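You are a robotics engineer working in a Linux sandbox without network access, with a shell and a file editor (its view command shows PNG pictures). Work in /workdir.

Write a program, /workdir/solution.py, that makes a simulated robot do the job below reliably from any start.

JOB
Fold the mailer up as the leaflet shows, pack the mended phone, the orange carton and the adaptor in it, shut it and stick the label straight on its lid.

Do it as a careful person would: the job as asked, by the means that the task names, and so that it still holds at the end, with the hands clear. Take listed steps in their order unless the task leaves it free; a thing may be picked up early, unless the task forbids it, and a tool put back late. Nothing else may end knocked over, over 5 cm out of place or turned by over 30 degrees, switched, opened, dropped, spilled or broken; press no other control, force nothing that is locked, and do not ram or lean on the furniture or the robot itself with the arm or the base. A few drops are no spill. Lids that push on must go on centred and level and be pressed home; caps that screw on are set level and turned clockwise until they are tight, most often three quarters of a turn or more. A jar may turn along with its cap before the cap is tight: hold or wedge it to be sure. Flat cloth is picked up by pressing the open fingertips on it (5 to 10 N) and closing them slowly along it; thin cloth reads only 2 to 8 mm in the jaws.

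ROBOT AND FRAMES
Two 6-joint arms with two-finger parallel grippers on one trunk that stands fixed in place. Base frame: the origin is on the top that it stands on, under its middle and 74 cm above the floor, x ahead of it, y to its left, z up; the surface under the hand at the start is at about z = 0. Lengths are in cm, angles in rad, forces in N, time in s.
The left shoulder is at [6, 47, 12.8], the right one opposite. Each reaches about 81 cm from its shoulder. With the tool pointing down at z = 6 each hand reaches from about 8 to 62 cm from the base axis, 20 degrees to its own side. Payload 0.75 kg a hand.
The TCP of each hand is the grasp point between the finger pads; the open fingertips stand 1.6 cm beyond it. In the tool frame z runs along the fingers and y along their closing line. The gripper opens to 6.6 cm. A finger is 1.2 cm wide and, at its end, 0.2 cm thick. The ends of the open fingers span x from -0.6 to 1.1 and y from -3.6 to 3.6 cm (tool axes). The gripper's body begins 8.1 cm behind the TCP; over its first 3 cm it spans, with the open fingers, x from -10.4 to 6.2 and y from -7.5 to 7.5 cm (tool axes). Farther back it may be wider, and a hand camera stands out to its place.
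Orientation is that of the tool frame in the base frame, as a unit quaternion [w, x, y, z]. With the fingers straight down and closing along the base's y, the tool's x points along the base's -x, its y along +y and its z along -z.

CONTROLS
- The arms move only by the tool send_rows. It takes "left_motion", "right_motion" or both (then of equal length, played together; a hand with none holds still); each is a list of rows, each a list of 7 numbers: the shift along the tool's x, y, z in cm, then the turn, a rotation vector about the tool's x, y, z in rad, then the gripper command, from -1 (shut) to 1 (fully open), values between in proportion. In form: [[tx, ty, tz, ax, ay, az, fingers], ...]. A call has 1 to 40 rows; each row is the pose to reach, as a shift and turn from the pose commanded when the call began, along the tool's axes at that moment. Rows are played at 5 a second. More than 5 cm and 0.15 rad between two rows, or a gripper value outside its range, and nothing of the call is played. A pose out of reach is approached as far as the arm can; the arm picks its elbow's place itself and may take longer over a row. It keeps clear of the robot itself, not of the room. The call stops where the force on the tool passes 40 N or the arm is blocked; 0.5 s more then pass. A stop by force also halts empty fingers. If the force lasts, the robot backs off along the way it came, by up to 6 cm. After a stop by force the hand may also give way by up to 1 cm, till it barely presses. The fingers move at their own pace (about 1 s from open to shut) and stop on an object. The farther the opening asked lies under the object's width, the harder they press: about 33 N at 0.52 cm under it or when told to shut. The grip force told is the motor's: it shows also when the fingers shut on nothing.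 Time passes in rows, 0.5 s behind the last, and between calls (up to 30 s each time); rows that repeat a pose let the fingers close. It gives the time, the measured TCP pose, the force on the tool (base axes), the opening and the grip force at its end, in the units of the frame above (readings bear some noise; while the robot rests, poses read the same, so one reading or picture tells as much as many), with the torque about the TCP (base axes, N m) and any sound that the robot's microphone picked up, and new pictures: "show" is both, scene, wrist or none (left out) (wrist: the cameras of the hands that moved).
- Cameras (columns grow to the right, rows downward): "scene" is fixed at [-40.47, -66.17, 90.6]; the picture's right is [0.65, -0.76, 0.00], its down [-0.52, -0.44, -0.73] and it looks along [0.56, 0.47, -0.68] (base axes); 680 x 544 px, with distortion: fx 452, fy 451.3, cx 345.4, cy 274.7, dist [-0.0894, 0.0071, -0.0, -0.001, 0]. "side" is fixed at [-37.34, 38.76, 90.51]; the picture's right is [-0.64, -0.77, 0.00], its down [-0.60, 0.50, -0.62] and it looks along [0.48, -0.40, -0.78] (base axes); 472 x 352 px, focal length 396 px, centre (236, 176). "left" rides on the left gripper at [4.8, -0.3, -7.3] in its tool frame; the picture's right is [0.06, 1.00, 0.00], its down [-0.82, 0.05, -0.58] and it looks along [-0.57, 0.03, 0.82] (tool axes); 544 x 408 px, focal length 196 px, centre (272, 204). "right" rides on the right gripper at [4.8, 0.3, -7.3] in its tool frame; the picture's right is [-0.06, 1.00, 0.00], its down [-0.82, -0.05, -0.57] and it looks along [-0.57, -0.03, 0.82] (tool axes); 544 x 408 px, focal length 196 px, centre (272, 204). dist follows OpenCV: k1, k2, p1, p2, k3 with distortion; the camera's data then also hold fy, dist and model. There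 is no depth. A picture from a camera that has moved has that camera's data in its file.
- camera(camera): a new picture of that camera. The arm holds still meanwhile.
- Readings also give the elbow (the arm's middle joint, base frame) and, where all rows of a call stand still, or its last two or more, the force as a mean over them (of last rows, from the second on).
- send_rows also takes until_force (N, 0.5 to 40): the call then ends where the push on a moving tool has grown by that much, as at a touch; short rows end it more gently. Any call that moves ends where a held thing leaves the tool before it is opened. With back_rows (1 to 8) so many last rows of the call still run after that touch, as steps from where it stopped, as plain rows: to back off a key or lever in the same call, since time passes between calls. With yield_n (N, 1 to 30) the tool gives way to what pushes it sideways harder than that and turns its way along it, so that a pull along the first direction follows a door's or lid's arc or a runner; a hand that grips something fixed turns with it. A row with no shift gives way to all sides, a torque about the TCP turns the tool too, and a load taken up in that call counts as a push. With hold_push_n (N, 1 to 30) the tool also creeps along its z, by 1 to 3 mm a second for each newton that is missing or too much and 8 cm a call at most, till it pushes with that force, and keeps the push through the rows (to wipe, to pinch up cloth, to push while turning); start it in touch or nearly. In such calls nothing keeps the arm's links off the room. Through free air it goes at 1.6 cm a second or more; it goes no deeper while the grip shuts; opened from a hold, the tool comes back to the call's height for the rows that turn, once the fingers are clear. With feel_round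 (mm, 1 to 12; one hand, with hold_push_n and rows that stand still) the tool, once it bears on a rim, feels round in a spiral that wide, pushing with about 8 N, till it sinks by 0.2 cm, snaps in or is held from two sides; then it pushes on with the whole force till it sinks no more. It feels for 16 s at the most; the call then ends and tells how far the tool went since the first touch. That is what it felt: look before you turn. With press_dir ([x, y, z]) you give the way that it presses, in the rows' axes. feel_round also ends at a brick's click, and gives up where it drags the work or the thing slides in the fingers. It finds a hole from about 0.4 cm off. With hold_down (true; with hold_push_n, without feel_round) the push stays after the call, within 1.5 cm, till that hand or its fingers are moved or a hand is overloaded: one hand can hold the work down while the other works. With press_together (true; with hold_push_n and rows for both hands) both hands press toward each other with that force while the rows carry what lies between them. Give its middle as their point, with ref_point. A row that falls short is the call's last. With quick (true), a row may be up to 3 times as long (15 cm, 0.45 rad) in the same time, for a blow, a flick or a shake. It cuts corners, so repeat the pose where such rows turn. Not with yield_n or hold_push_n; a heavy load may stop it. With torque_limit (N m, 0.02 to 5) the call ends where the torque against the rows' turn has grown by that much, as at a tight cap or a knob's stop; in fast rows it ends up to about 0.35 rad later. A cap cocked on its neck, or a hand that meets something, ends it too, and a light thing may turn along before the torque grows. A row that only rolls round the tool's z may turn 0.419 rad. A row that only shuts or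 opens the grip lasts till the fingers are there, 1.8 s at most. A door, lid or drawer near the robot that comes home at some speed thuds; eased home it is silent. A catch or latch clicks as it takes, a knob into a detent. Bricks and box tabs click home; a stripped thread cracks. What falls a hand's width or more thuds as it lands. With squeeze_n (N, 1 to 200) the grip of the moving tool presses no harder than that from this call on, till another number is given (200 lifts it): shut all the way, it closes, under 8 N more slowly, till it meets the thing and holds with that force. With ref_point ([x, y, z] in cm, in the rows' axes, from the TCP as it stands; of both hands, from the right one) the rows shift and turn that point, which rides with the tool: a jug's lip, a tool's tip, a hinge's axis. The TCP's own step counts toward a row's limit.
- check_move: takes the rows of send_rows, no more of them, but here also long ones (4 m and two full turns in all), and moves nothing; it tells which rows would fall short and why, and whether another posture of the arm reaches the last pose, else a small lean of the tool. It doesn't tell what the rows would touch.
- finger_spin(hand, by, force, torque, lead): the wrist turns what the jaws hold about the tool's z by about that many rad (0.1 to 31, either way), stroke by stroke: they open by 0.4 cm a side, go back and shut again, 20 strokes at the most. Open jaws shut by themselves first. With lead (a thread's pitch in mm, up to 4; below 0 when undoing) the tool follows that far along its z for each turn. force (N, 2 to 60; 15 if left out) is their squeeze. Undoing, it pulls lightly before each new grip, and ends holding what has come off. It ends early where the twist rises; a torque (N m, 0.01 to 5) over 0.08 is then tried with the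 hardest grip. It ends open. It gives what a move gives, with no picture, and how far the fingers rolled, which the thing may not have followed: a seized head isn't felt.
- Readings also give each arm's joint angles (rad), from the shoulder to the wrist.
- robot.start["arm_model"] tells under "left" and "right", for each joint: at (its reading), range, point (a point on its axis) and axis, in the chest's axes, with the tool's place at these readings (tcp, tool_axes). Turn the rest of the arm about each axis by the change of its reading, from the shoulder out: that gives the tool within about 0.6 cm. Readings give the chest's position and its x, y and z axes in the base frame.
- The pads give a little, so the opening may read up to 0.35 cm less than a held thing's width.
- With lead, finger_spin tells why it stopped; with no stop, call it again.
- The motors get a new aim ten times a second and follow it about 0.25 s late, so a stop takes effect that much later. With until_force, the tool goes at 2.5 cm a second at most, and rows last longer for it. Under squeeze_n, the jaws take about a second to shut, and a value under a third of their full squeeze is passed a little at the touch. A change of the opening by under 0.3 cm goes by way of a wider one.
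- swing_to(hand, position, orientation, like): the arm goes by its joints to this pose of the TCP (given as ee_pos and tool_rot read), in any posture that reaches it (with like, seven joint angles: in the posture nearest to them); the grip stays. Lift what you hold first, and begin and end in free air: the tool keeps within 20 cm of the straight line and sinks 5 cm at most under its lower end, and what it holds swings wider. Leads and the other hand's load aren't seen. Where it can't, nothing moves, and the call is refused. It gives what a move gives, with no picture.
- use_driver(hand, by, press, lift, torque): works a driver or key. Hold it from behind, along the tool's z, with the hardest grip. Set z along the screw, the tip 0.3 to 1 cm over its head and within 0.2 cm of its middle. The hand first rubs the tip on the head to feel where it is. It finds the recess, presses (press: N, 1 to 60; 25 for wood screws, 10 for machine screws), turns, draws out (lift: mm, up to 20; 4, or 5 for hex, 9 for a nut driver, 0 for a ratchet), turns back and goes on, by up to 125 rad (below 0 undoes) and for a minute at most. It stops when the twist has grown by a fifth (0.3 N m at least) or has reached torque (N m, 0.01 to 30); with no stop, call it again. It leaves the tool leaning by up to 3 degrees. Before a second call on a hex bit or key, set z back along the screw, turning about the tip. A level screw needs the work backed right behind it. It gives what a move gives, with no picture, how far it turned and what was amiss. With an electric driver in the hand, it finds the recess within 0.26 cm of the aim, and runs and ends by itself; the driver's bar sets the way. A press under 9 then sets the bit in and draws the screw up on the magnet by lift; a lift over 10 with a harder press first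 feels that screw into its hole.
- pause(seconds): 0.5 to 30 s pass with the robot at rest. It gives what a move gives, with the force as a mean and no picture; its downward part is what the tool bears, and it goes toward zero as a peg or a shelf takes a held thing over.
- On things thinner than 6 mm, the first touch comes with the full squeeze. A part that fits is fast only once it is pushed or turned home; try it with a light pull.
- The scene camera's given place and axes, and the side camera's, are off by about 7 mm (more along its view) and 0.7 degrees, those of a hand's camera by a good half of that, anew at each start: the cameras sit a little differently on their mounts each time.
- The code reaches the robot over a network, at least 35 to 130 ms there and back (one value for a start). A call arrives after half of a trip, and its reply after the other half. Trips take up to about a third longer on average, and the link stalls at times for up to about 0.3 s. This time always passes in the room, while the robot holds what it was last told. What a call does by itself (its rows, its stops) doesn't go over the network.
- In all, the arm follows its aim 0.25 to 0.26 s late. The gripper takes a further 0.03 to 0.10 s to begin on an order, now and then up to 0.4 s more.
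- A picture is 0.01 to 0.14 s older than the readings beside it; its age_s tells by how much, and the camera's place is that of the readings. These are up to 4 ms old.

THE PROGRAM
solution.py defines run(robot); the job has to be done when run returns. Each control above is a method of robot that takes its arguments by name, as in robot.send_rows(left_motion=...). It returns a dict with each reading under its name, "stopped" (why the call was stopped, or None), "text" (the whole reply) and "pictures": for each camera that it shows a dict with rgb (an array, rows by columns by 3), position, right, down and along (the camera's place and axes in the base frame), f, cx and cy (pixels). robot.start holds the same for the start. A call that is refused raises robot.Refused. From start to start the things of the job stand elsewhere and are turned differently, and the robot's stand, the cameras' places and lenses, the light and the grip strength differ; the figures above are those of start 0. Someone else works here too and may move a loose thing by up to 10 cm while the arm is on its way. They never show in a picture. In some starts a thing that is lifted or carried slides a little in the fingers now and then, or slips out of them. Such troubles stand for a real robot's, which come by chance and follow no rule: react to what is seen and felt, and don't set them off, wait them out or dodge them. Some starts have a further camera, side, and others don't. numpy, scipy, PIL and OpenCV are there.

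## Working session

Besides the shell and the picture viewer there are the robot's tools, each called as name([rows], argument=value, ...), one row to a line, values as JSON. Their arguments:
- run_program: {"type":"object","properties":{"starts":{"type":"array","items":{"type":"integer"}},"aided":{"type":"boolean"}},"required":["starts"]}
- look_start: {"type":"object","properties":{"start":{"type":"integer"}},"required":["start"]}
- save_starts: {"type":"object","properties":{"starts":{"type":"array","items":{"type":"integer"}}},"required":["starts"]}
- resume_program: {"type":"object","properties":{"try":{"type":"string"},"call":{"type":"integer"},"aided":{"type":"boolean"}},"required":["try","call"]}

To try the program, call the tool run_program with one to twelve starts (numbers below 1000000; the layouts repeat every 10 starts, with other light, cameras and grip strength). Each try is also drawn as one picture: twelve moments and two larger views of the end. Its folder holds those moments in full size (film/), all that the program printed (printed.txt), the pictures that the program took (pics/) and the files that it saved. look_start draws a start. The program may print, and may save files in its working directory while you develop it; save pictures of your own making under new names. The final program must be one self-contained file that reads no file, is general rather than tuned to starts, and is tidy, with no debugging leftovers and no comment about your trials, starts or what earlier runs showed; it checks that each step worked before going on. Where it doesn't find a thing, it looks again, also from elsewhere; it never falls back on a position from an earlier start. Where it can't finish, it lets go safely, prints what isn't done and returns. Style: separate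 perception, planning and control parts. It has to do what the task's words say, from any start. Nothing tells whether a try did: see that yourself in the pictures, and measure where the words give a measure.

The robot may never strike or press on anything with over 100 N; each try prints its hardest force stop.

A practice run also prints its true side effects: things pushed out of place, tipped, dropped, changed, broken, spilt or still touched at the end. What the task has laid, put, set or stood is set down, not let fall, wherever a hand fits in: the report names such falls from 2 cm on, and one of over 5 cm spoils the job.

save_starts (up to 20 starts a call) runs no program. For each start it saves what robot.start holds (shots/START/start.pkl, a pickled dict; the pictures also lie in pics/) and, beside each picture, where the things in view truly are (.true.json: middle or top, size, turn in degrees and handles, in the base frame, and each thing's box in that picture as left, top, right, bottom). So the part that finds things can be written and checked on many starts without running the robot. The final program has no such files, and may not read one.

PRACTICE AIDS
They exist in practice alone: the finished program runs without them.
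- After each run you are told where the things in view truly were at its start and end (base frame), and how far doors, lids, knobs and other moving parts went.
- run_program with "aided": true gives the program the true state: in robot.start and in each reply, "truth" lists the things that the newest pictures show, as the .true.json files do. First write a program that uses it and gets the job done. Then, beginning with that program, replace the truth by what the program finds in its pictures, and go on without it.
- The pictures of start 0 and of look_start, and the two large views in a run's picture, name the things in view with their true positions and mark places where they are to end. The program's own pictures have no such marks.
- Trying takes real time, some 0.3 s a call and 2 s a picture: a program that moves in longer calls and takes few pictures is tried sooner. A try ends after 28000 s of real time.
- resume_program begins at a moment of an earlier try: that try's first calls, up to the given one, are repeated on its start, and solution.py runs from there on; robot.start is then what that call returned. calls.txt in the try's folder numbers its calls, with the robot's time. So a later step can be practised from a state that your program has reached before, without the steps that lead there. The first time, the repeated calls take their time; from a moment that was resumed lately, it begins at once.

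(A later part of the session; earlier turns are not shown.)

```bash
cd /workdir; ls; wc -l src/*; cat mkj.sh; grep -n "^## " runs/118_start124/log.txt
```

```text
an1.py
an2.py
an3.py
an4.py
an5.py
an6.py
an7.py
an8.py
dev
edit.py
geo.py
lay.py
mk.sh
mkj.sh
mont.py
off.py
offv.py
pics
rect0.py
runs
shots
show.py
show_truth.py
solution.py
src
src_old
start0
t1.py
   117 src/00_head.py
   228 src/10_model.py
   284 src/20_vision.py
   225 src/25_track.py
   155 src/27_things.py
   151 src/30_planning.py
   370 src/35_moves.py
   191 src/40_control.py
   732 src/50_job.py
  2453 total
#!/bin/sh
# usage: ./mkj.sh 'python statements'   (development build)
cd /workdir; cat src/[0-5]*.py dev/stub.py > solution.py; printf '%s\n' "$1" >> solution.py; python3 -m pyflakes solution.py 2>/dev/null; python3 -c "exec(open('solution.py').read())"
1:## 0 find the mailer and the th c0 0s
8:## 1 bring the mailer to its pl c40 54s
13:## 2 lift the front edge c76 116s
16:## 3 crease the front wall c113 181s
18:## 4 fold the back wall c126 197s
22:## 5 fold the front wall c149 225s
26:## 6 prop the back wall c172 251s
31:## 7 turn the left back ear in c202 297s
34:## 8 turn the left front ear in c227 339s
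36:## 9 roll the left side over c237 355s
```

```bash
cd /workdir; cat src/50_job.py
```

```text
# =============================================================================
# The job
# =============================================================================

BASE_FRAME = Pose()


class Worker:
    """Looks, moves and holds, with what is known of the table kept up to date."""

    def __init__(self, robot):
        self.rig = Rig(robot)
        self.left, self.right = self.rig.hands["left"], self.rig.hands["right"]
        self.mailer, self.blocks, self.label = Mailer(), {}, None
        self.holder, self.views = None, {}

    # -- looking --

    def look_all(self):
        self.views = {view.name: view for view in self.rig.look_all()}
        return list(self.views.values())

    def observe(self, **expected):
        """Updates the mailer's pose and shape; `expected` are the angles that the last move should have left."""
        before = self.mailer.pose
        self.mailer.track(self.look_all(), expected)
        if not self.mailer.is_near(before, 3.5, 10):
            raise Failed("the mailer is not where it was")

    def angle(self, panel):
        return self.mailer.angles.get(panel, 0.0)

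    # -- moving --

    def other(self, hand):
        return self.left if hand is self.right else self.right

    def room(self, hand, but=None):
        return Room({name: block for name, block in self.blocks.items() if name != but},
                    self.mailer.pose, self.mailer.angles, [self.other(hand).balls()])

    def go(self, hand, *waypoints, speed=8.0, frame=None):
        """Straight through waypoints, which are in the mailer's frame unless another is given."""
        frame = frame or self.mailer.pose
        self.rig.play({hand: hand.line([(frame @ pose, gap) for pose, gap in waypoints], speed)})

    def travel(self, hand, waypoint, frame=None, but=None):
        """Through free air, round whatever is in the way."""
        tip, gap = (frame or self.mailer.pose) @ waypoint[0], waypoint[1]
        joints = posture(hand.model, tip)
        route = joints is not None and plan_route(hand.model, hand.wanted, joints, max(gap, hand.opening),
                                                  self.room(hand, but), hand.load)
        if not route:
            raise Failed(f"the {hand.name} hand has no way to {tip.p.round(1)}")
        self.rig.play({hand: hand.through(route, gap, 22)})
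        if not hand.aim_known or np.linalg.norm(hand.tip.p - tip.p) > 0.6:
            self.rig.swing(hand, tip)

    def stay(self, hand, gap=None, push=None, rows=2):
        """Changes the opening or the force with which the hand pushes, without moving it."""
        hand.push = hand.push if push is None else push
        self.go(hand, *[(hand.goal, hand.gap if gap is None else gap)] * rows, frame=BASE_FRAME)

    def draw_back(self, hand, distance, rise=0.0):
        """Stops pushing, rises a little and backs away along the fingers."""
        hand.push = np.zeros(3)
        start = raised((hand.goal, hand.gap), rise)
        self.go(hand, start, backed(start, distance), speed=12, frame=BASE_FRAME)

    def park(self, hand):
        pose, gap = hand.moves.parked()
        self.travel(hand, (pose, 0 if len(hand.load) else gap), BASE_FRAME)

    # -- holding the mailer --

    def press(self, hand, waypoint, force=12):
        """Sets the fingertips on a spot and keeps pushing down."""
        pose, gap = waypoint
        corner = np.abs(pose.R[2, :2]) @ (FINGER_HALF_WIDTH, FINGER_END + gap / 2)
        self.travel(hand, backed(raised(waypoint, 1.8 + self.angle("base") / 4), 1.8))
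        self.go(hand, raised(waypoint, corner + 0.5), speed=15)
        self.go(hand, raised(waypoint, corner - 0.15), speed=3)
        self.stay(hand, push=-force * EZ)

    def hold_wall(self, hand):
        """This hand pinches the front wall and holds it upright; then the other one lets go."""
        if self.holder is not hand:
            angle = self.angle("front")
            self.travel(hand, hand.moves.round_front_wall(angle, 9, 3))
            self.go(hand, hand.moves.round_front_wall(angle, gap=3))
            self.stay(hand, gap=0, rows=3)
            if not 0.1 < hand.opening < 0.7:
                raise Failed("the front wall is not in the fingers")
            self.let_go_of_wall()
            self.holder = hand
        self.lean_wall(87)

    def lean_wall(self, angle, force=10):
        self.holder.push = self.mailer.pose.R @ vec(3 * (angle > 90), 0, -force)
        self.go(self.holder, *[self.holder.moves.round_front_wall(angle)] * 2)

    def let_go_of_wall(self):
        hand, self.holder = self.holder, None
        if hand:
            self.stay(hand, push=np.zeros(3), rows=1)
            self.stay(hand, gap=3, rows=1)
            self.draw_back(hand, 4.5)

    def stand_back(self, keep_hold):
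        """Takes the hands away from the work after something went wrong."""
        for hand in sorted(self.rig.hands.values(), key=lambda hand: hand is self.holder):
            if hand is self.holder and keep_hold and 0.1 < hand.opening < 0.7:
                continue
            if hand is self.holder:
                self.holder = None
            for move in (lambda: self.stay(hand, hand.gap if len(hand.load) else max(hand.gap, hand.opening + 1), np.zeros(3)),
                         lambda: self.draw_back(hand, 5, 0.5), lambda: self.park(hand)):
                try:
                    move()
                except Failed as trouble:
                    print(f"While standing back: {trouble}.")


class Job(Worker):
    """The steps of the job."""

    def __init__(self, robot):
        super().__init__(robot)
        self.phases = work_phases()
        self.phase = self.place = self.carried = self.feeder_edge = None
        self.packed, self.clicked = set(), set()
        self.lid_home = self.label_taken = self.label_laid = False

    def steps(self):
        """(title, action, check) in the order of the work."""
        left, right, angle = self.left, self.right, self.angle

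        def side(hand):
            s = hand.moves.suffix
            return [(f"turn the {hand.name} {wall} ear in", partial(self.fold_ear, hand, wall),
                     lambda name=wall + "ear" + s: angle(name) > 80) for wall in ("back", "front")] + [
                (f"roll the {hand.name} side over", partial(self.roll_side, hand),
                 lambda: hand in self.clicked and angle("outer" + s) > 80)]

        def wing(hand):
            return (f"fold the {hand.name} wing", partial(self.fold_wing, hand), lambda: angle("wing" + hand.moves.suffix) > 85)

        def place(phase, move):
            return (f"bring the mailer to its place for the {phase}", partial(move, phase),
                    lambda: self.phase == phase and self.mailer.is_near(self.place, 1.8, 5))

        return [("find the mailer and the things", self.survey, lambda: len(self.blocks) == 4),
                place("walls", self.drag_blank),
                ("lift the front edge", self.lift_front_edge, lambda: angle("back") > 8 or angle("front") > 15, 6),
                ("crease the front wall", self.crease_front_wall, lambda: angle("front") > 15),
                ("fold the back wall", self.fold_back_wall, lambda: angle("back") > 60),
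                ("fold the front wall", self.fold_front_wall, lambda: angle("front") > 60),
                ("prop the back wall", self.prop_back_wall, lambda: angle("backearR") < -35),
                *side(left), place("second side", partial(self.shift_mailer, left)), *side(right),
                wing(right), wing(left),
                ("fold the tuck flap", self.fold_tuck, lambda: angle("tuck") > 49),
                place("packing", partial(self.shift_mailer, right)),
                *[(f"pack the {name}", partial(self.pack, name), lambda name=name: name in self.packed) for name in ITEMS],
                ("shut the lid", self.shut_lid, lambda: self.lid_home and angle("back") + angle("lid") > 162),
                ("take the label", self.take_label, lambda: self.label_taken),
                ("lay the label on the lid", self.lay_label, lambda: self.label_laid),
                ("stick the label down, straight", self.press_label, self.label_sits, 2)]

    def attempt(self, title, step, done, tries=4):
        """Does a step until its check passes."""
        for attempt in range(tries):
            try:
                self.keep_in_place()
                step()
                if done():
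                    return
                print(f"{title}: not yet as it should be.")
            except Failed as trouble:
                print(f"{title}: {trouble}.")
            if self.carried and not self.has_grip_on(self.carried):
                self.left.load, self.carried = NO_LOAD, None
            self.stand_back(keep_hold=attempt < 2)
            if self.mailer.pose:
                self.mailer.search(self.look_all())
            if done():
                return
        raise Failed(f"{tries} tries did not do it")

    def finish(self):
        """Sets down whatever is still held, and takes the hands away."""
        try:
            if self.carried:
                self.set_down(free_spot(self.left, self.carried, np.c_[self.mailer.edges(), np.ones(len(EDGE_POINTS))], self.room(self.left)))
            if len(self.right.load):
                self.travel(self.right, self.right.moves.with_label(-1, 7, 42), self.label)
                self.right.load = NO_LOAD
                self.go(self.right, *[self.right.moves.with_label(-1, 1, 42, gap) for gap in (0, 3)], speed=3, frame=self.label)
        except Failed as trouble:
            print(f"While setting down: {trouble}.")
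        self.stand_back(keep_hold=False)

    # -- finding things --

    def survey(self):
        for hand in self.rig.hands.values():
            self.rig.swing(hand, hand.moves.parked()[0])
        if self.mailer.pose is None:
            self.calibrate()
        self.find_label()
        self.find_items(list(ITEMS))

    def calibrate(self):
        """Finds the flat blank, and uses it to measure the errors of the arms and the cameras."""
        for hand in self.rig.hands.values():
            hand.model.values = np.zeros(len(ArmModel.SPREAD))
        blank = find_blank(self.look_all()) or next(filter(None, map(find_blank, self.lookout_views(self.right))), None)
        if blank is None:
            raise Failed("the flat mailer is nowhere to be seen")
        calibration = Calibration({name: hand.model for name, hand in self.rig.hands.items()}, blank)
        for hand in self.rig.hands.values():
            views, centre = [], Pose((np.clip(blank.p[0], 18, 26), hand.side * np.clip(hand.side * blank.p[1], -6, 10), 0))
            for waypoint in hand.moves.over_blank():
                shifts = (centre.shifted(k * hand.moves.outward) for k in range(0, 30, 2))
                self.go(hand, waypoint, speed=20, frame=next(
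                    (frame for frame in shifts if posture(hand.model, frame @ waypoint[0]) is not None), centre))
                views.append(self.rig.look(hand.name))
            self.go(hand, raised((hand.goal, hand.gap), 10), hand.moves.parked(), speed=20, frame=BASE_FRAME)
            if not calibration.add_hand(hand.name, views):
                raise Failed(f"the {hand.name} camera's pictures do not fit the blank")
        for name in self.rig.fixed_cameras:
            self.rig.fixed_cameras[name] = calibration.fixed_camera(self.rig.look(name))
        self.mailer.pose = calibration.blank

    def lookout_views(self, hand):
        """Pictures from ever more places."""
        views = [self.rig.look(name) for name in self.rig.fixed_cameras]
        for waypoint in hand.moves.lookouts():
            self.travel(hand, waypoint, BASE_FRAME)
            views.append(self.rig.look(hand.name))
            yield views

    def find_items(self, names):
        for views in self.lookout_views(self.left):
            found = {name: locate_item(name, views, self.mailer) for name in names}
            self.blocks.update({name: block for name, block in found.items() if block})
            names = [name for name in names if not found[name]]
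            if not names:
                return
        raise Failed(f"the {names[0]} is nowhere to be seen")

    def block(self, name):
        if name not in self.blocks:
            self.find_items([name])
        return self.blocks[name]

    def find_label(self):
        for views in self.lookout_views(self.right):
            if self.note_label(locate_label(views)):
                return
        raise Failed("the label is nowhere to be seen")

    def note_label(self, label):
        """Until the label has been touched, it also tells where its feeder is."""
        self.label = label or self.label
        if label and self.feeder_edge is None:
            middle = label @ vec(FEEDER_BEHIND_LABEL - OVERHANG / 2, 0, 0)
            self.blocks["feeder"] = Block.standing(*middle[:2], label.yaw, FEEDER + (OVERHANG, 0, 0))
        return label

    # -- bringing the mailer to where it is worked on --

    def keep_in_place(self):
        """Brings the mailer back if it has been pushed far off."""
        if self.phase and not self.mailer.is_near(self.place, 4, 12) and not self.lid_home:
            if self.angle("back") < 35 and self.angle("front") < 45:
                self.drag_blank(self.phase)
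            elif self.angle("front") > 55 and not self.carried:
                self.shift_mailer(self.holder or self.right, self.phase)

    def drag_blank(self, phase):
        """Clears the way, and draws the flat blank along with a hand in the notch on either side."""
        fixed = Room({"feeder": self.blocks["feeder"]})
        places = {name: choose_place(self.rig.hands, each, fixed) for name, each in self.phases.items()}
        self.phase, self.place = phase, places[phase]
        route = slide_route(self.mailer.pose, places[phase], {}, fixed)
        taken = np.vstack([swept_balls(places[name], *each[1:]) for name, each in self.phases.items()]
                          + [swept_balls(pose, {}, {"left": [self.left.moves.in_notch()]}) for pose in [self.mailer.pose] + route])
        for name in sorted(ITEMS, key=lambda name: name != self.carried):
            if name == self.carried or (self.block(name).distances(taken[:, :3]) - taken[:, 3]).min() < 1.5:
                spot = free_spot(self.left, name, taken, self.room(self.left, but=name))
                self.pick(name)
                self.set_down(spot)
        hands = self.rig.hands.values()
        leans = {hand: next((lean for lean in (0, 10, 20) if within_reach(
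            hand, self.mailer.pose @ hand.moves.in_notch(0, 5, lean)[0], 0, fixed)), 30) for hand in hands}
        for hand in hands:
            self.travel(hand, hand.moves.in_notch(2, 5, leans[hand]))
        self.observe()

        def both(waypoints, speed):
            self.rig.play({hand: hand.line(waypoints(hand), speed) for hand in hands})

        def in_notch(hand, place, slack, z):
< truncated lines 306-423 >
...   ear, top = partial(hand.moves.behind_ear, wall, stroke), stroke[-1][0]
            if self.angle(name) > 0.55 * top - 10 and top < 150:
                continue
            self.travel(hand, ear(self.angle(name) - 20))
            self.go(hand, *map(ear, np.linspace(self.angle(name) - 20, top, 14)), speed=10)
            self.rig.wait(1.5)
            self.go(hand, *map(ear, np.linspace(top, 0.55 * top - 20, 7)), speed=12)
            self.draw_back(hand, 3)
            self.observe(**{name: 0.53 * top})

    def roll_side(self, hand):
        """Raises a side, curls its inner wall down over the ears, and presses its tabs in."""
        moves, s = hand.moves, hand.moves.suffix
        if not self.clicked and self.angle("backearR") > -56 and self.angle("inner" + s) > 30:
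            self.prop_back_wall()
        self.hold_wall(self.other(hand))
        outer, inner = self.angle("outer" + s), self.angle("inner" + s)
        if outer > 80 and inner > 80:
            self.travel(hand, backed(moves.astride_side(*SIDE_PRESS, 3.6), 7))
        elif inner > 30:
            self.travel(hand, backed(moves.regaining_side(outer), 6))
            self.lean_wall(89, 16)
            self.go(hand, *map(moves.regaining_side, np.linspace(outer, 90, 5)), speed=5)
            self.curl_side(hand, SIDE_DOWN[2:])
        else:
            if outer < 25:
                self.get_under_side(hand)
            else:
                self.travel(hand, moves.raising_side(outer - 15, *look_up(SIDE_UP, outer - 15)))
            self.raise_side(hand, [row for row in SIDE_UP if row[0] > outer - 15])
            self.curl_side(hand, SIDE_DOWN)
        self.press_tabs(hand)

    def get_under_side(self, hand):
        """The other hand lifts the front. A slide to the right meanwhile swings the propping ear out further."""
        moves, holder = hand.moves, self.other(hand)
        slide = vec(-0.5, -1.5, 0) * (not self.clicked)
        self.travel(hand, moves.under_side(26.5, 4))
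        self.stay(holder, push=np.zeros(3), rows=1)
        grip = (self.mailer.pose.inv() @ holder.tip).shifted(slide)
        self.go(holder, (grip.shifted((0.4, 0, 3.2)), 0))
        self.mailer.pose = self.mailer.pose @ Pose(slide)
        self.go(hand, moves.under_side(26, 0.3), moves.under_side(24, 0.3))
        self.go(holder, (grip.shifted(-slide), 0))
        self.stay(holder, push=-10 * EZ)
        self.observe()

    def raise_side(self, hand, rows):
        moves, s = hand.moves, hand.moves.suffix
        lean = 88 if self.clicked else 95
        self.lean_wall(lean)
        self.observe(front=min(lean, 92))
        self.go(hand, *[moves.raising_side(*row) for row in rows])
        self.go(hand, *[moves.curling_side(*row) for row in SIDE_OVER], speed=6)
        self.lean_wall(89, 16)
        self.observe(**{"front": 87, "outer" + s: 90, "top" + s: 47, "inner" + s: 11})

    def curl_side(self, hand, rows):
        moves, s = hand.moves, hand.moves.suffix
        self.go(hand, *[moves.curling_side(*row) for row in rows], moves.astride_side(-1.2, 2.5, 5, 3.6),
                moves.astride_side(*SIDE_PRESS, 3.6), speed=5)
        self.observe(**{"outer" + s: 90, "top" + s: 85, "inner" + s: 62})

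    def press_tabs(self, hand):
        """A hard squeeze brings the inner wall's tabs over their slots, a light one keeps them there,
        and the gripper's body presses them in."""
        moves, s, clicks = hand.moves, hand.moves.suffix, self.rig.clicks
        self.go(hand, moves.astride_side(*SIDE_PRESS, 2.2), opened(moves.astride_side(*SIDE_PRESS, 0.9), 0), speed=3)
        self.stay(hand, rows=3)
        self.stay(hand, gap=0.8)
        self.go(hand, raised((hand.goal, 0.8), -0.7), speed=3, frame=BASE_FRAME)
        hand.push_depth = 10
        with suppress(Failed):  # the force's reading may pass its limit just as the tabs go in
            for force in (12, 17, 22):
                if self.rig.clicks < clicks + 2:
                    self.stay(hand, push=-force * EZ, rows=3)
        hand.push_depth = 0
        if self.rig.clicks > clicks:
            self.clicked.add(hand)
        self.stay(hand, 3, np.zeros(3))
        self.draw_back(hand, 9, 1)
        self.observe(**{"top" + s: 86, "inner" + s: 93})
        if hand in self.clicked and self.angle("outer" + s) > 80:
            self.mailer.lock(**{"outer" + s: 90, "top" + s: 86, "inner" + s: 93, "frontear" + s: 90, "backear" + s: 90})

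    def fold_wing(self, hand):
        name, wing = "wing" + hand.moves.suffix, hand.moves.behind_wing
        self.hold_wall(self.other(hand))
        self.lean_wall(90)
        first = wing(self.angle(name) - 28, self.angle("lid") + self.angle("back") - 86)
        self.travel(hand, first)
        self.go(hand, *map(wing, np.arange(min(self.angle(name) - 20, 100), 115, 9)), speed=2.5)
        self.go(hand, *map(wing, np.linspace(120, 176, 7)), wing(176, -13), speed=6)
        self.rig.wait(1)
        self.go(hand, *[wing(angle, 0) for angle in np.linspace(176, 65, 7)], speed=12)
        self.draw_back(hand, 3)
        self.observe(**{name: 97})

    def fold_tuck(self):
        hand, round_tuck = self.left, self.left.moves.round_tuck
        self.hold_wall(self.right)
        self.travel(hand, backed(round_tuck(self.angle("lid"), self.angle("tuck"), 4), 5))
        self.observe()
        lid, tuck = self.angle("lid") + self.angle("back") - 85, self.angle("tuck")
        self.go(hand, round_tuck(lid, tuck, 4))
        self.stay(hand, gap=0, rows=3)
        self.go(hand, *[round_tuck(*row) for row in np.linspace((lid, tuck), (-5, 114), 9)])
        self.go(hand, *[round_tuck(*row) for row in np.linspace((-5, 114), (-2, 62), 5)], round_tuck(-2, 62, 4),
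                backed(round_tuck(-2, 62, 4), 5))
        self.observe(tuck=59)

    # -- packing --

    def pick(self, name):
        """Takes a thing from the table, after a last look from right above it."""
        hand = self.left
        if self.carried:
            return
        for _ in range(6):
            block = self.block(name)
            grasp = grasp_for(hand, block, self.room(hand, but=name))
            if grasp is None:
                self.nudge(name)
                continue
            self.travel(hand, (grasp.shifted(6 * EZ), FULL_OPENING), BASE_FRAME)
            seen = locate_item(name, [self.rig.look(hand.name)], self.mailer, block)
            if seen is None:
                self.find_items([name])
                continue
            self.blocks[name] = seen
            grasp = grasp_for(hand, seen, self.room(hand, but=name))
            if grasp and np.linalg.norm(grasp.minus(hand.goal)[[0, 1, 5]] * (1, 1, 5)) < 1.5:
                break
        else:
            raise Failed(f"the hand finds no way to take the {name}")
        self.go(hand, (grasp.shifted(3 * EZ), FULL_OPENING), frame=BASE_FRAME)
        self.go(hand, (grasp, FULL_OPENING), speed=3.5, frame=BASE_FRAME)
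        self.stay(hand, gap=0, rows=3)
        if not self.has_grip_on(name):
            raise Failed(f"the {name} is not in the fingers, which closed to {hand.opening} cm")
        self.carried, block = name, self.blocks.pop(name)
        hand.load = Block(hand.tip.inv() @ block.pose, block.size).balls()
        self.go(hand, (grasp.shifted(4 * EZ), 0), frame=BASE_FRAME)

    def has_grip_on(self, name):
        return abs(self.left.opening - ITEMS[name][1] + 0.15) < 0.5

    def carry(self, waypoint, frame=None):
        self.travel(self.left, waypoint, frame)
        if not self.has_grip_on(self.carried):
            raise Failed(f"the {self.carried} has slipped in the fingers")

    def nudge(self, name):
        """Pushes a thing out from where the hand cannot take it."""
        hand = self.left
        push = push_for(hand, self.blocks[name], self.room(hand, but=name))
        if push is None:
            self.find_items([name])
            raise Failed(f"there is no room to get at the {name}")
        start, shift = push
        self.travel(hand, (start.shifted(9 * EZ), 0), BASE_FRAME)
        self.go(hand, (start.shifted(3 * EZ), 0), frame=BASE_FRAME)
        self.go(hand, (start, 0), (start.shifted(shift), 0), speed=4, frame=BASE_FRAME)
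        self.go(hand, *[(start.shifted(shift - unit(shift) + height * EZ), 0) for height in (0, 8)], frame=BASE_FRAME)
        self.find_items([name])

    def release(self, gap):
        self.left.load, self.carried = NO_LOAD, None
        self.stay(self.left, gap=gap, rows=3)

    def set_down(self, spot):
        hand, name = self.left, self.carried
        tip = grasp_for(hand, spot, self.room(hand))
        self.carry((tip.shifted(4 * EZ), 0), BASE_FRAME)
        self.go(hand, (tip.shifted(0.8 * EZ), 0), frame=BASE_FRAME)
        self.go(hand, (tip.shifted(-0.1 * EZ), 0), speed=3, frame=BASE_FRAME)
        self.release(FULL_OPENING)
        self.blocks[name] = spot
        self.draw_back(hand, 6)

    def pack(self, name):
        hand, way = self.left, partial(self.left.moves.packing, name)
        self.let_go_of_wall()
        if not self.packed:
            self.park(self.right)
        if name not in self.blocks and not self.carried:
            self.travel(hand, (way(0), 3))
            if self.see_packed(name) or self.mailer.is_under(*self.block(name).pose.p[:2]):
                self.packed.add(name)
                self.blocks.pop(name, None)
                return
        self.pick(name)
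        self.carry((way(0), 0))
        self.observe()
        self.go(hand, (way(1), 0), (way(2), 0), speed=6)
        self.go(hand, (way(3), 0), speed=3)
        gap = hand.opening + 0.65
        self.release(gap)
        self.go(hand, (way(3).shifted(2 * EZ), gap), speed=5)
        self.go(hand, (way(1), 3), (way(0), 3))
        self.see_packed(name)

    def see_packed(self, name):
        self.observe()
        if lies_in_box(name, self.views["left"], self.mailer):
            self.packed.add(name)
        return name in self.packed

    # -- shutting and labelling --

    def shut_lid(self):
        """The open fingers straddle the crease of lid and tuck flap, and lead the flap in behind the front wall."""
        hand, moves = self.left, self.left.moves
        first = moves.astride_lid(180 - self.angle("back") - self.angle("lid"), self.angle("tuck"), *LID_DOWN[0][2:])
        self.travel(hand, opened(backed(first, 4), 6))
        self.observe()
        self.go(hand, first, speed=6)
        self.go(hand, *[moves.astride_lid(*row) for a, b in zip(LID_DOWN, LID_DOWN[1:]) for row in np.linspace(a, b, 4)[1:]], speed=6)
        self.go(hand, *[moves.on_lid(*row) for row in LID_HOME], speed=5)
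        self.stay(hand, push=-12 * EZ, rows=3)
        self.lid_home = hand.tip.p[2] < LID_TOP + 0.9
        self.draw_back(hand, 8, 2)
        self.observe(back=90, lid=90, tuck=88)

    def take_label(self):
        """The front finger flips the label's overhanging end up, and the fingers pinch it."""
        hand = self.right
        at = partial(hand.moves.with_label, elevation=78)
        self.mailer.lock(back=91, lid=90, tuck=88, wingL=90, wingR=90, base=0)
        self.travel(hand, at(-5.2, 5, gap=FULL_OPENING), self.label)
        if not self.note_label(locate_label([self.rig.look(hand.name)], self.label)):
            self.find_label()
            raise Failed("the label is not where it was")
        if self.feeder_edge is None:
            self.feeder_edge = self.label @ vec(OVERHANG - LABEL[0] / 2, 0, 0)
        overhang = (self.label.inv() @ self.feeder_edge)[0] + LABEL[0] / 2
        self.go(hand, at(-5.3, 3, gap=FULL_OPENING), at(-5.1, -1.15, gap=FULL_OPENING), speed=4, frame=self.label)
        for angle in range(0, 76, 15):
            x, z = -4.1 + overhang * (1 - cosd(angle)), overhang * sind(angle) - 1.15
            self.go(hand, *[at(x, z, gap=FULL_OPENING)] * 3, speed=2, frame=self.label)
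        self.go(hand, *[at(x, z, gap=gap) for gap in (3, 1, 0, 0, 0)], speed=2, frame=self.label)
        self.go(hand, *[at(x, z) for x, z in ((-1.6, 3), (-1, 5), (1, 7), (2, 10), (2, 14))], speed=3, frame=self.label)
        if locate_label([self.rig.look(hand.name)], self.label) is None:
            hand.load, self.label_taken = ball_row((0, 0, 1), (0, 0, 6), 3, 4), True

    def lay_label(self):
        """Lays the far end on the lid first; the other hand dabs it down while this one lets go."""
        hand, helper = self.right, self.left
        self.park(helper)
        self.travel(hand, hand.moves.with_label(-1.6, LID_TOP + 8, 42))
        views = []
        for waypoint in helper.moves.over_held_label():
            self.travel(helper, waypoint)
            views.append(self.rig.look(helper.name))
            held = len(views) > 1 and locate_held_label(views, hand.tip)
            if held:
                break
        else:
            raise Failed("the label is not to be seen in the fingers")
        self.observe()
        free, askew = held

        def at(angle, back=0.0, rise=0.0, gap=0):
            pose, _ = hand.moves.with_label(LID_MIDDLE + LABEL[0] / 2 - free * cosd(angle) - back,
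                                            LID_TOP + max(free * sind(angle), 0.7) + rise, 42, gap)
            return pose @ askew.inv(), gap

        self.go(helper, helper.moves.dabbing(4, 2, 7))
        self.go(hand, at(42, rise=1), speed=3)
        hand.load, self.label_laid = NO_LOAD, True
        self.go(hand, *map(at, (42, 36, 25, 12, 5)), speed=3)
        self.dab(3, 0)
        out = LABEL[0] - free
        self.go(hand, at(5, gap=2), at(5, gap=2), at(5, out, gap=2), at(5, out + 1, 0.2, 2), at(5, out + 3.5, 1.3, 2), speed=3)
        self.go(hand, at(5, out + 3.5, 7, 2))
        self.park(hand)
        self.draw_back(helper, 0, 1.5)

    def press_label(self):
        self.travel(self.left, self.left.moves.dabbing(0, 0, 1.5))
        for u, v in ((0, 0), (-3.3, 2), (-3.3, -2), (0.5, -2), (3.8, -2), (3.8, 2), (0.5, 2)):
            self.dab(u, v)
        self.draw_back(self.left, 8, 2)
        self.stay(self.left, gap=FULL_OPENING)
        self.observe()

    def label_sits(self):
        label = locate_stuck_label(list(self.views.values()), self.mailer.pose @ Pose((LID_MIDDLE, 0, LID_TOP)))
        return bool(label) and abs(label.yaw) < 8 and abs(label.p[0]) < 1.6 and abs(label.p[1]) < 3

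    def dab(self, u, v):
        hand, moves = self.left, self.left.moves
        hand.push = np.zeros(3)
        self.go(hand, raised((self.mailer.pose.inv() @ hand.goal, 0), 1.2), moves.dabbing(u, v, 1.5))
        self.go(hand, moves.dabbing(u, v, 0.25), speed=3)
        self.stay(hand, push=-8 * EZ)


def run(robot):
    job = Job(robot)
    steps = job.steps()
    for number, step in enumerate(steps):
        try:
            job.attempt(*step)
        except Failed as trouble:
            print(f"Given up, as {trouble}. Not done: {'; '.join(title for title, *_ in steps[number:])}.")
            break
    else:
        print("The mailer is folded, packed, shut and labelled.")
    job.finish()
```

```bash
cd /workdir; sed -n 300,426p src/50_job.py
```

```text
        self.observe()

        def both(waypoints, speed):
            self.rig.play({hand: hand.line(waypoints(hand), speed) for hand in hands})

        def in_notch(hand, place, slack, z):
            return place @ hand.moves.in_notch(slack, z, leans[hand])[0], 0

        start = self.mailer.pose
        both(lambda hand: [in_notch(hand, start, 1.2, 1)], 12)
        both(lambda hand: [in_notch(hand, start, 1.2, -0.3)], 3)
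        floor = {hand: hand.tip.p[2] - 0.05 for hand in hands}
        route = slide_route(start, places[phase], {}, fixed)
        both(lambda hand: [in_notch(hand, start, slack, floor[hand]) for slack in (0.6, 0, -0.6)]
             + [in_notch(hand, place, -0.6, floor[hand]) for place in route], 15)
        both(lambda hand: [in_notch(hand, places[phase], 0.6, 0.5), in_notch(hand, places[phase], 1, 8)], 8)
        self.mailer.pose = places[phase]
        self.observe()

    def shift_mailer(self, hand, phase):
        """Slides the mailer along by its front wall."""
        room = Room(self.blocks)
        place = choose_place(self.rig.hands, self.phases[phase], room)
        self.hold_wall(hand)
        self.park(self.other(hand))
        self.stay(hand, push=np.zeros(3), rows=1)
        self.observe(front=87)
        grip = self.mailer.pose.inv() @ hand.goal
        route = slide_route(self.mailer.pose, place, self.mailer.angles, room)
        self.go(hand, *[(pose @ grip, 0) for pose in route], speed=6, frame=BASE_FRAME)
        self.phase, self.place, self.mailer.pose = phase, place, place
        self.observe()

    # -- folding --

    def lift_front_edge(self):
        """With the back wall held down, a finger's pad on the cut front edge tips the blank up about the back crease.

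        Each lift leaves the edge a little higher, which gives the pad a better hold for the next.
        """
        hand, edge = self.right, self.right.moves.before_edge
        self.press(self.left, self.left.moves.on_back_wall(), 18)
        self.travel(hand, edge(1.5, 4))
        self.observe()

        def offset():
            u, _, z = (self.mailer.pose.inv() @ hand.tip).p - edge(0, 0)[0].p
            return -u, z

        for top in (12, 18, 27, 54):
            self.go(hand, edge(1.5, 3.5), edge(0.9, 0.7), speed=15)
            self.go(hand, edge(0.9, -0.4), speed=3)
            floor = offset()[1]
            self.go(hand, edge(-2, floor - 0.1), speed=2)
            touch = offset()[0]
            self.go(hand, *[edge(max(touch, -0.4) - 2.8 if angle < 32 else touch - 0.7, floor, angle)
                            for angle in np.linspace(0, top, top // 6 + 1)[1:]], speed=11)
            self.rig.wait(5 if top < 32 else 0.5)
            self.go(hand, *[edge(touch + 0.2 * k, floor, top * (1 - k / 8)) for k in range(1, 5)], edge(1.5, floor, 0.35 * top), speed=10)
        self.observe(base=15, back=15)

    def crease_front_wall(self):
        """Bends the front wall just so far that a finger gets under it again once the base lies flat."""
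        hand, moves = self.right, self.right.moves
        self.travel(hand, moves.at_front(-15, 6))
        self.go(hand, moves.at_front(-14.5, 0.7), moves.at_front(-12, 0.7), speed=10)
        self.draw_back(self.left, 5, 2)
        self.press(self.left, self.left.moves.on_base())
        self.mailer.angles["base"] = 0
        self.go(hand, *map(moves.behind_front_wall, np.linspace(8, 68, 5)))
        self.go(hand, *map(moves.behind_front_wall, np.linspace(68, 15, 4)), moves.at_front(-15.5, 2), moves.at_front(-15.5, 7),
                moves.at_front(-12, 13), speed=12)
        self.observe(base=0, front=30, back=15)

    def fold_back_wall(self):
        """Pressing the base down lifts the lid; a hand gets under its wing and folds the back wall far over."""
        hand, moves = self.left, self.left.moves
        self.draw_back(hand, 6, 2)
        self.travel(hand, moves.under_wing(3, 6))
        self.observe(base=self.angle("back"))
        self.press(self.right, clearest(map(self.right.moves.on_base_from_front, (0, 8, 16, 24)), self.mailer.pose))
        self.observe(base=0)
        self.go(hand, moves.under_wing(3), moves.under_wing())
        self.go(hand, *[moves.behind_back_wall(*row) for row in BACK_WALL_UP])
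        self.rig.wait(2)
        self.go(hand, *[moves.behind_back_wall(*row) for row in BACK_WALL_RELEASE])
        self.go(hand, (hand.goal.shifted(self.mailer.pose.R @ vec(3, 14, 4)), 0), speed=12, frame=BASE_FRAME)
        self.observe(back=72)

    def fold_front_wall(self):
        hand, moves = self.right, self.right.moves
        self.draw_back(hand, 2, 2)
        self.travel(hand, moves.at_front(-15.5, 5))
        self.observe()
        self.press(self.left, self.left.moves.on_base_at_back())
        self.observe(base=0)
        self.go(hand, moves.at_front(-15, 3), moves.at_front(-14.5, 0.6), moves.at_front(-12.3, 0.6), speed=10)
        self.go(hand, *map(moves.behind_front_wall, np.linspace(8, 135, 10)))
        self.draw_back(self.left, 9, 2)
        self.go(hand, *map(moves.behind_front_wall, np.linspace(135, 165, 4)))
        self.go(hand, *map(moves.behind_front_wall, np.linspace(165, 60, 7)), moves.at_front(-12, 10), speed=12)
        self.observe(front=74)

    def prop_back_wall(self):
        """Bends the right back ear backwards: it then stands on the table and keeps the back wall upright."""
        hand, round_ear = self.right, self.right.moves.round_back_ear
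        self.shift_mailer(self.left, "walls")
        self.lean_wall(87)
        self.travel(hand, backed(round_ear(self.angle("back"), self.angle("backearR"), 3), 5))
        self.observe(front=87)
        wall, ear = self.angle("back"), self.angle("backearR")
        self.go(hand, backed(round_ear(wall, ear, 3), 4), round_ear(wall, ear, 3))
        self.stay(hand, gap=0, rows=3)
        self.go(hand, *[round_ear(92, angle) for angle in np.linspace(ear, -102, 8)], speed=10)
        self.rig.wait(8)
        self.go(hand, *[round_ear(90, angle) for angle in np.linspace(-102, -60, 4)], round_ear(90, -60, 3),
                backed(round_ear(88, -60, 3), 4.5), backed(round_ear(88, -30, 3), 6), backed(round_ear(88, 0, 3), 8), speed=10)
        self.observe(back=84, backearR=-58)

    def fold_ear(self, hand, wall):
        name = wall + "ear" + hand.moves.suffix
        self.hold_wall(self.other(hand))
        for stroke in EAR_STROKES[wall]:
            ear, top = partial(hand.moves.behind_ear, wall, stroke), stroke[-1][0]
            if self.angle(name) > 0.55 * top - 10 and top < 150:
                continue
            self.travel(hand, ear(self.angle(name) - 20))
```

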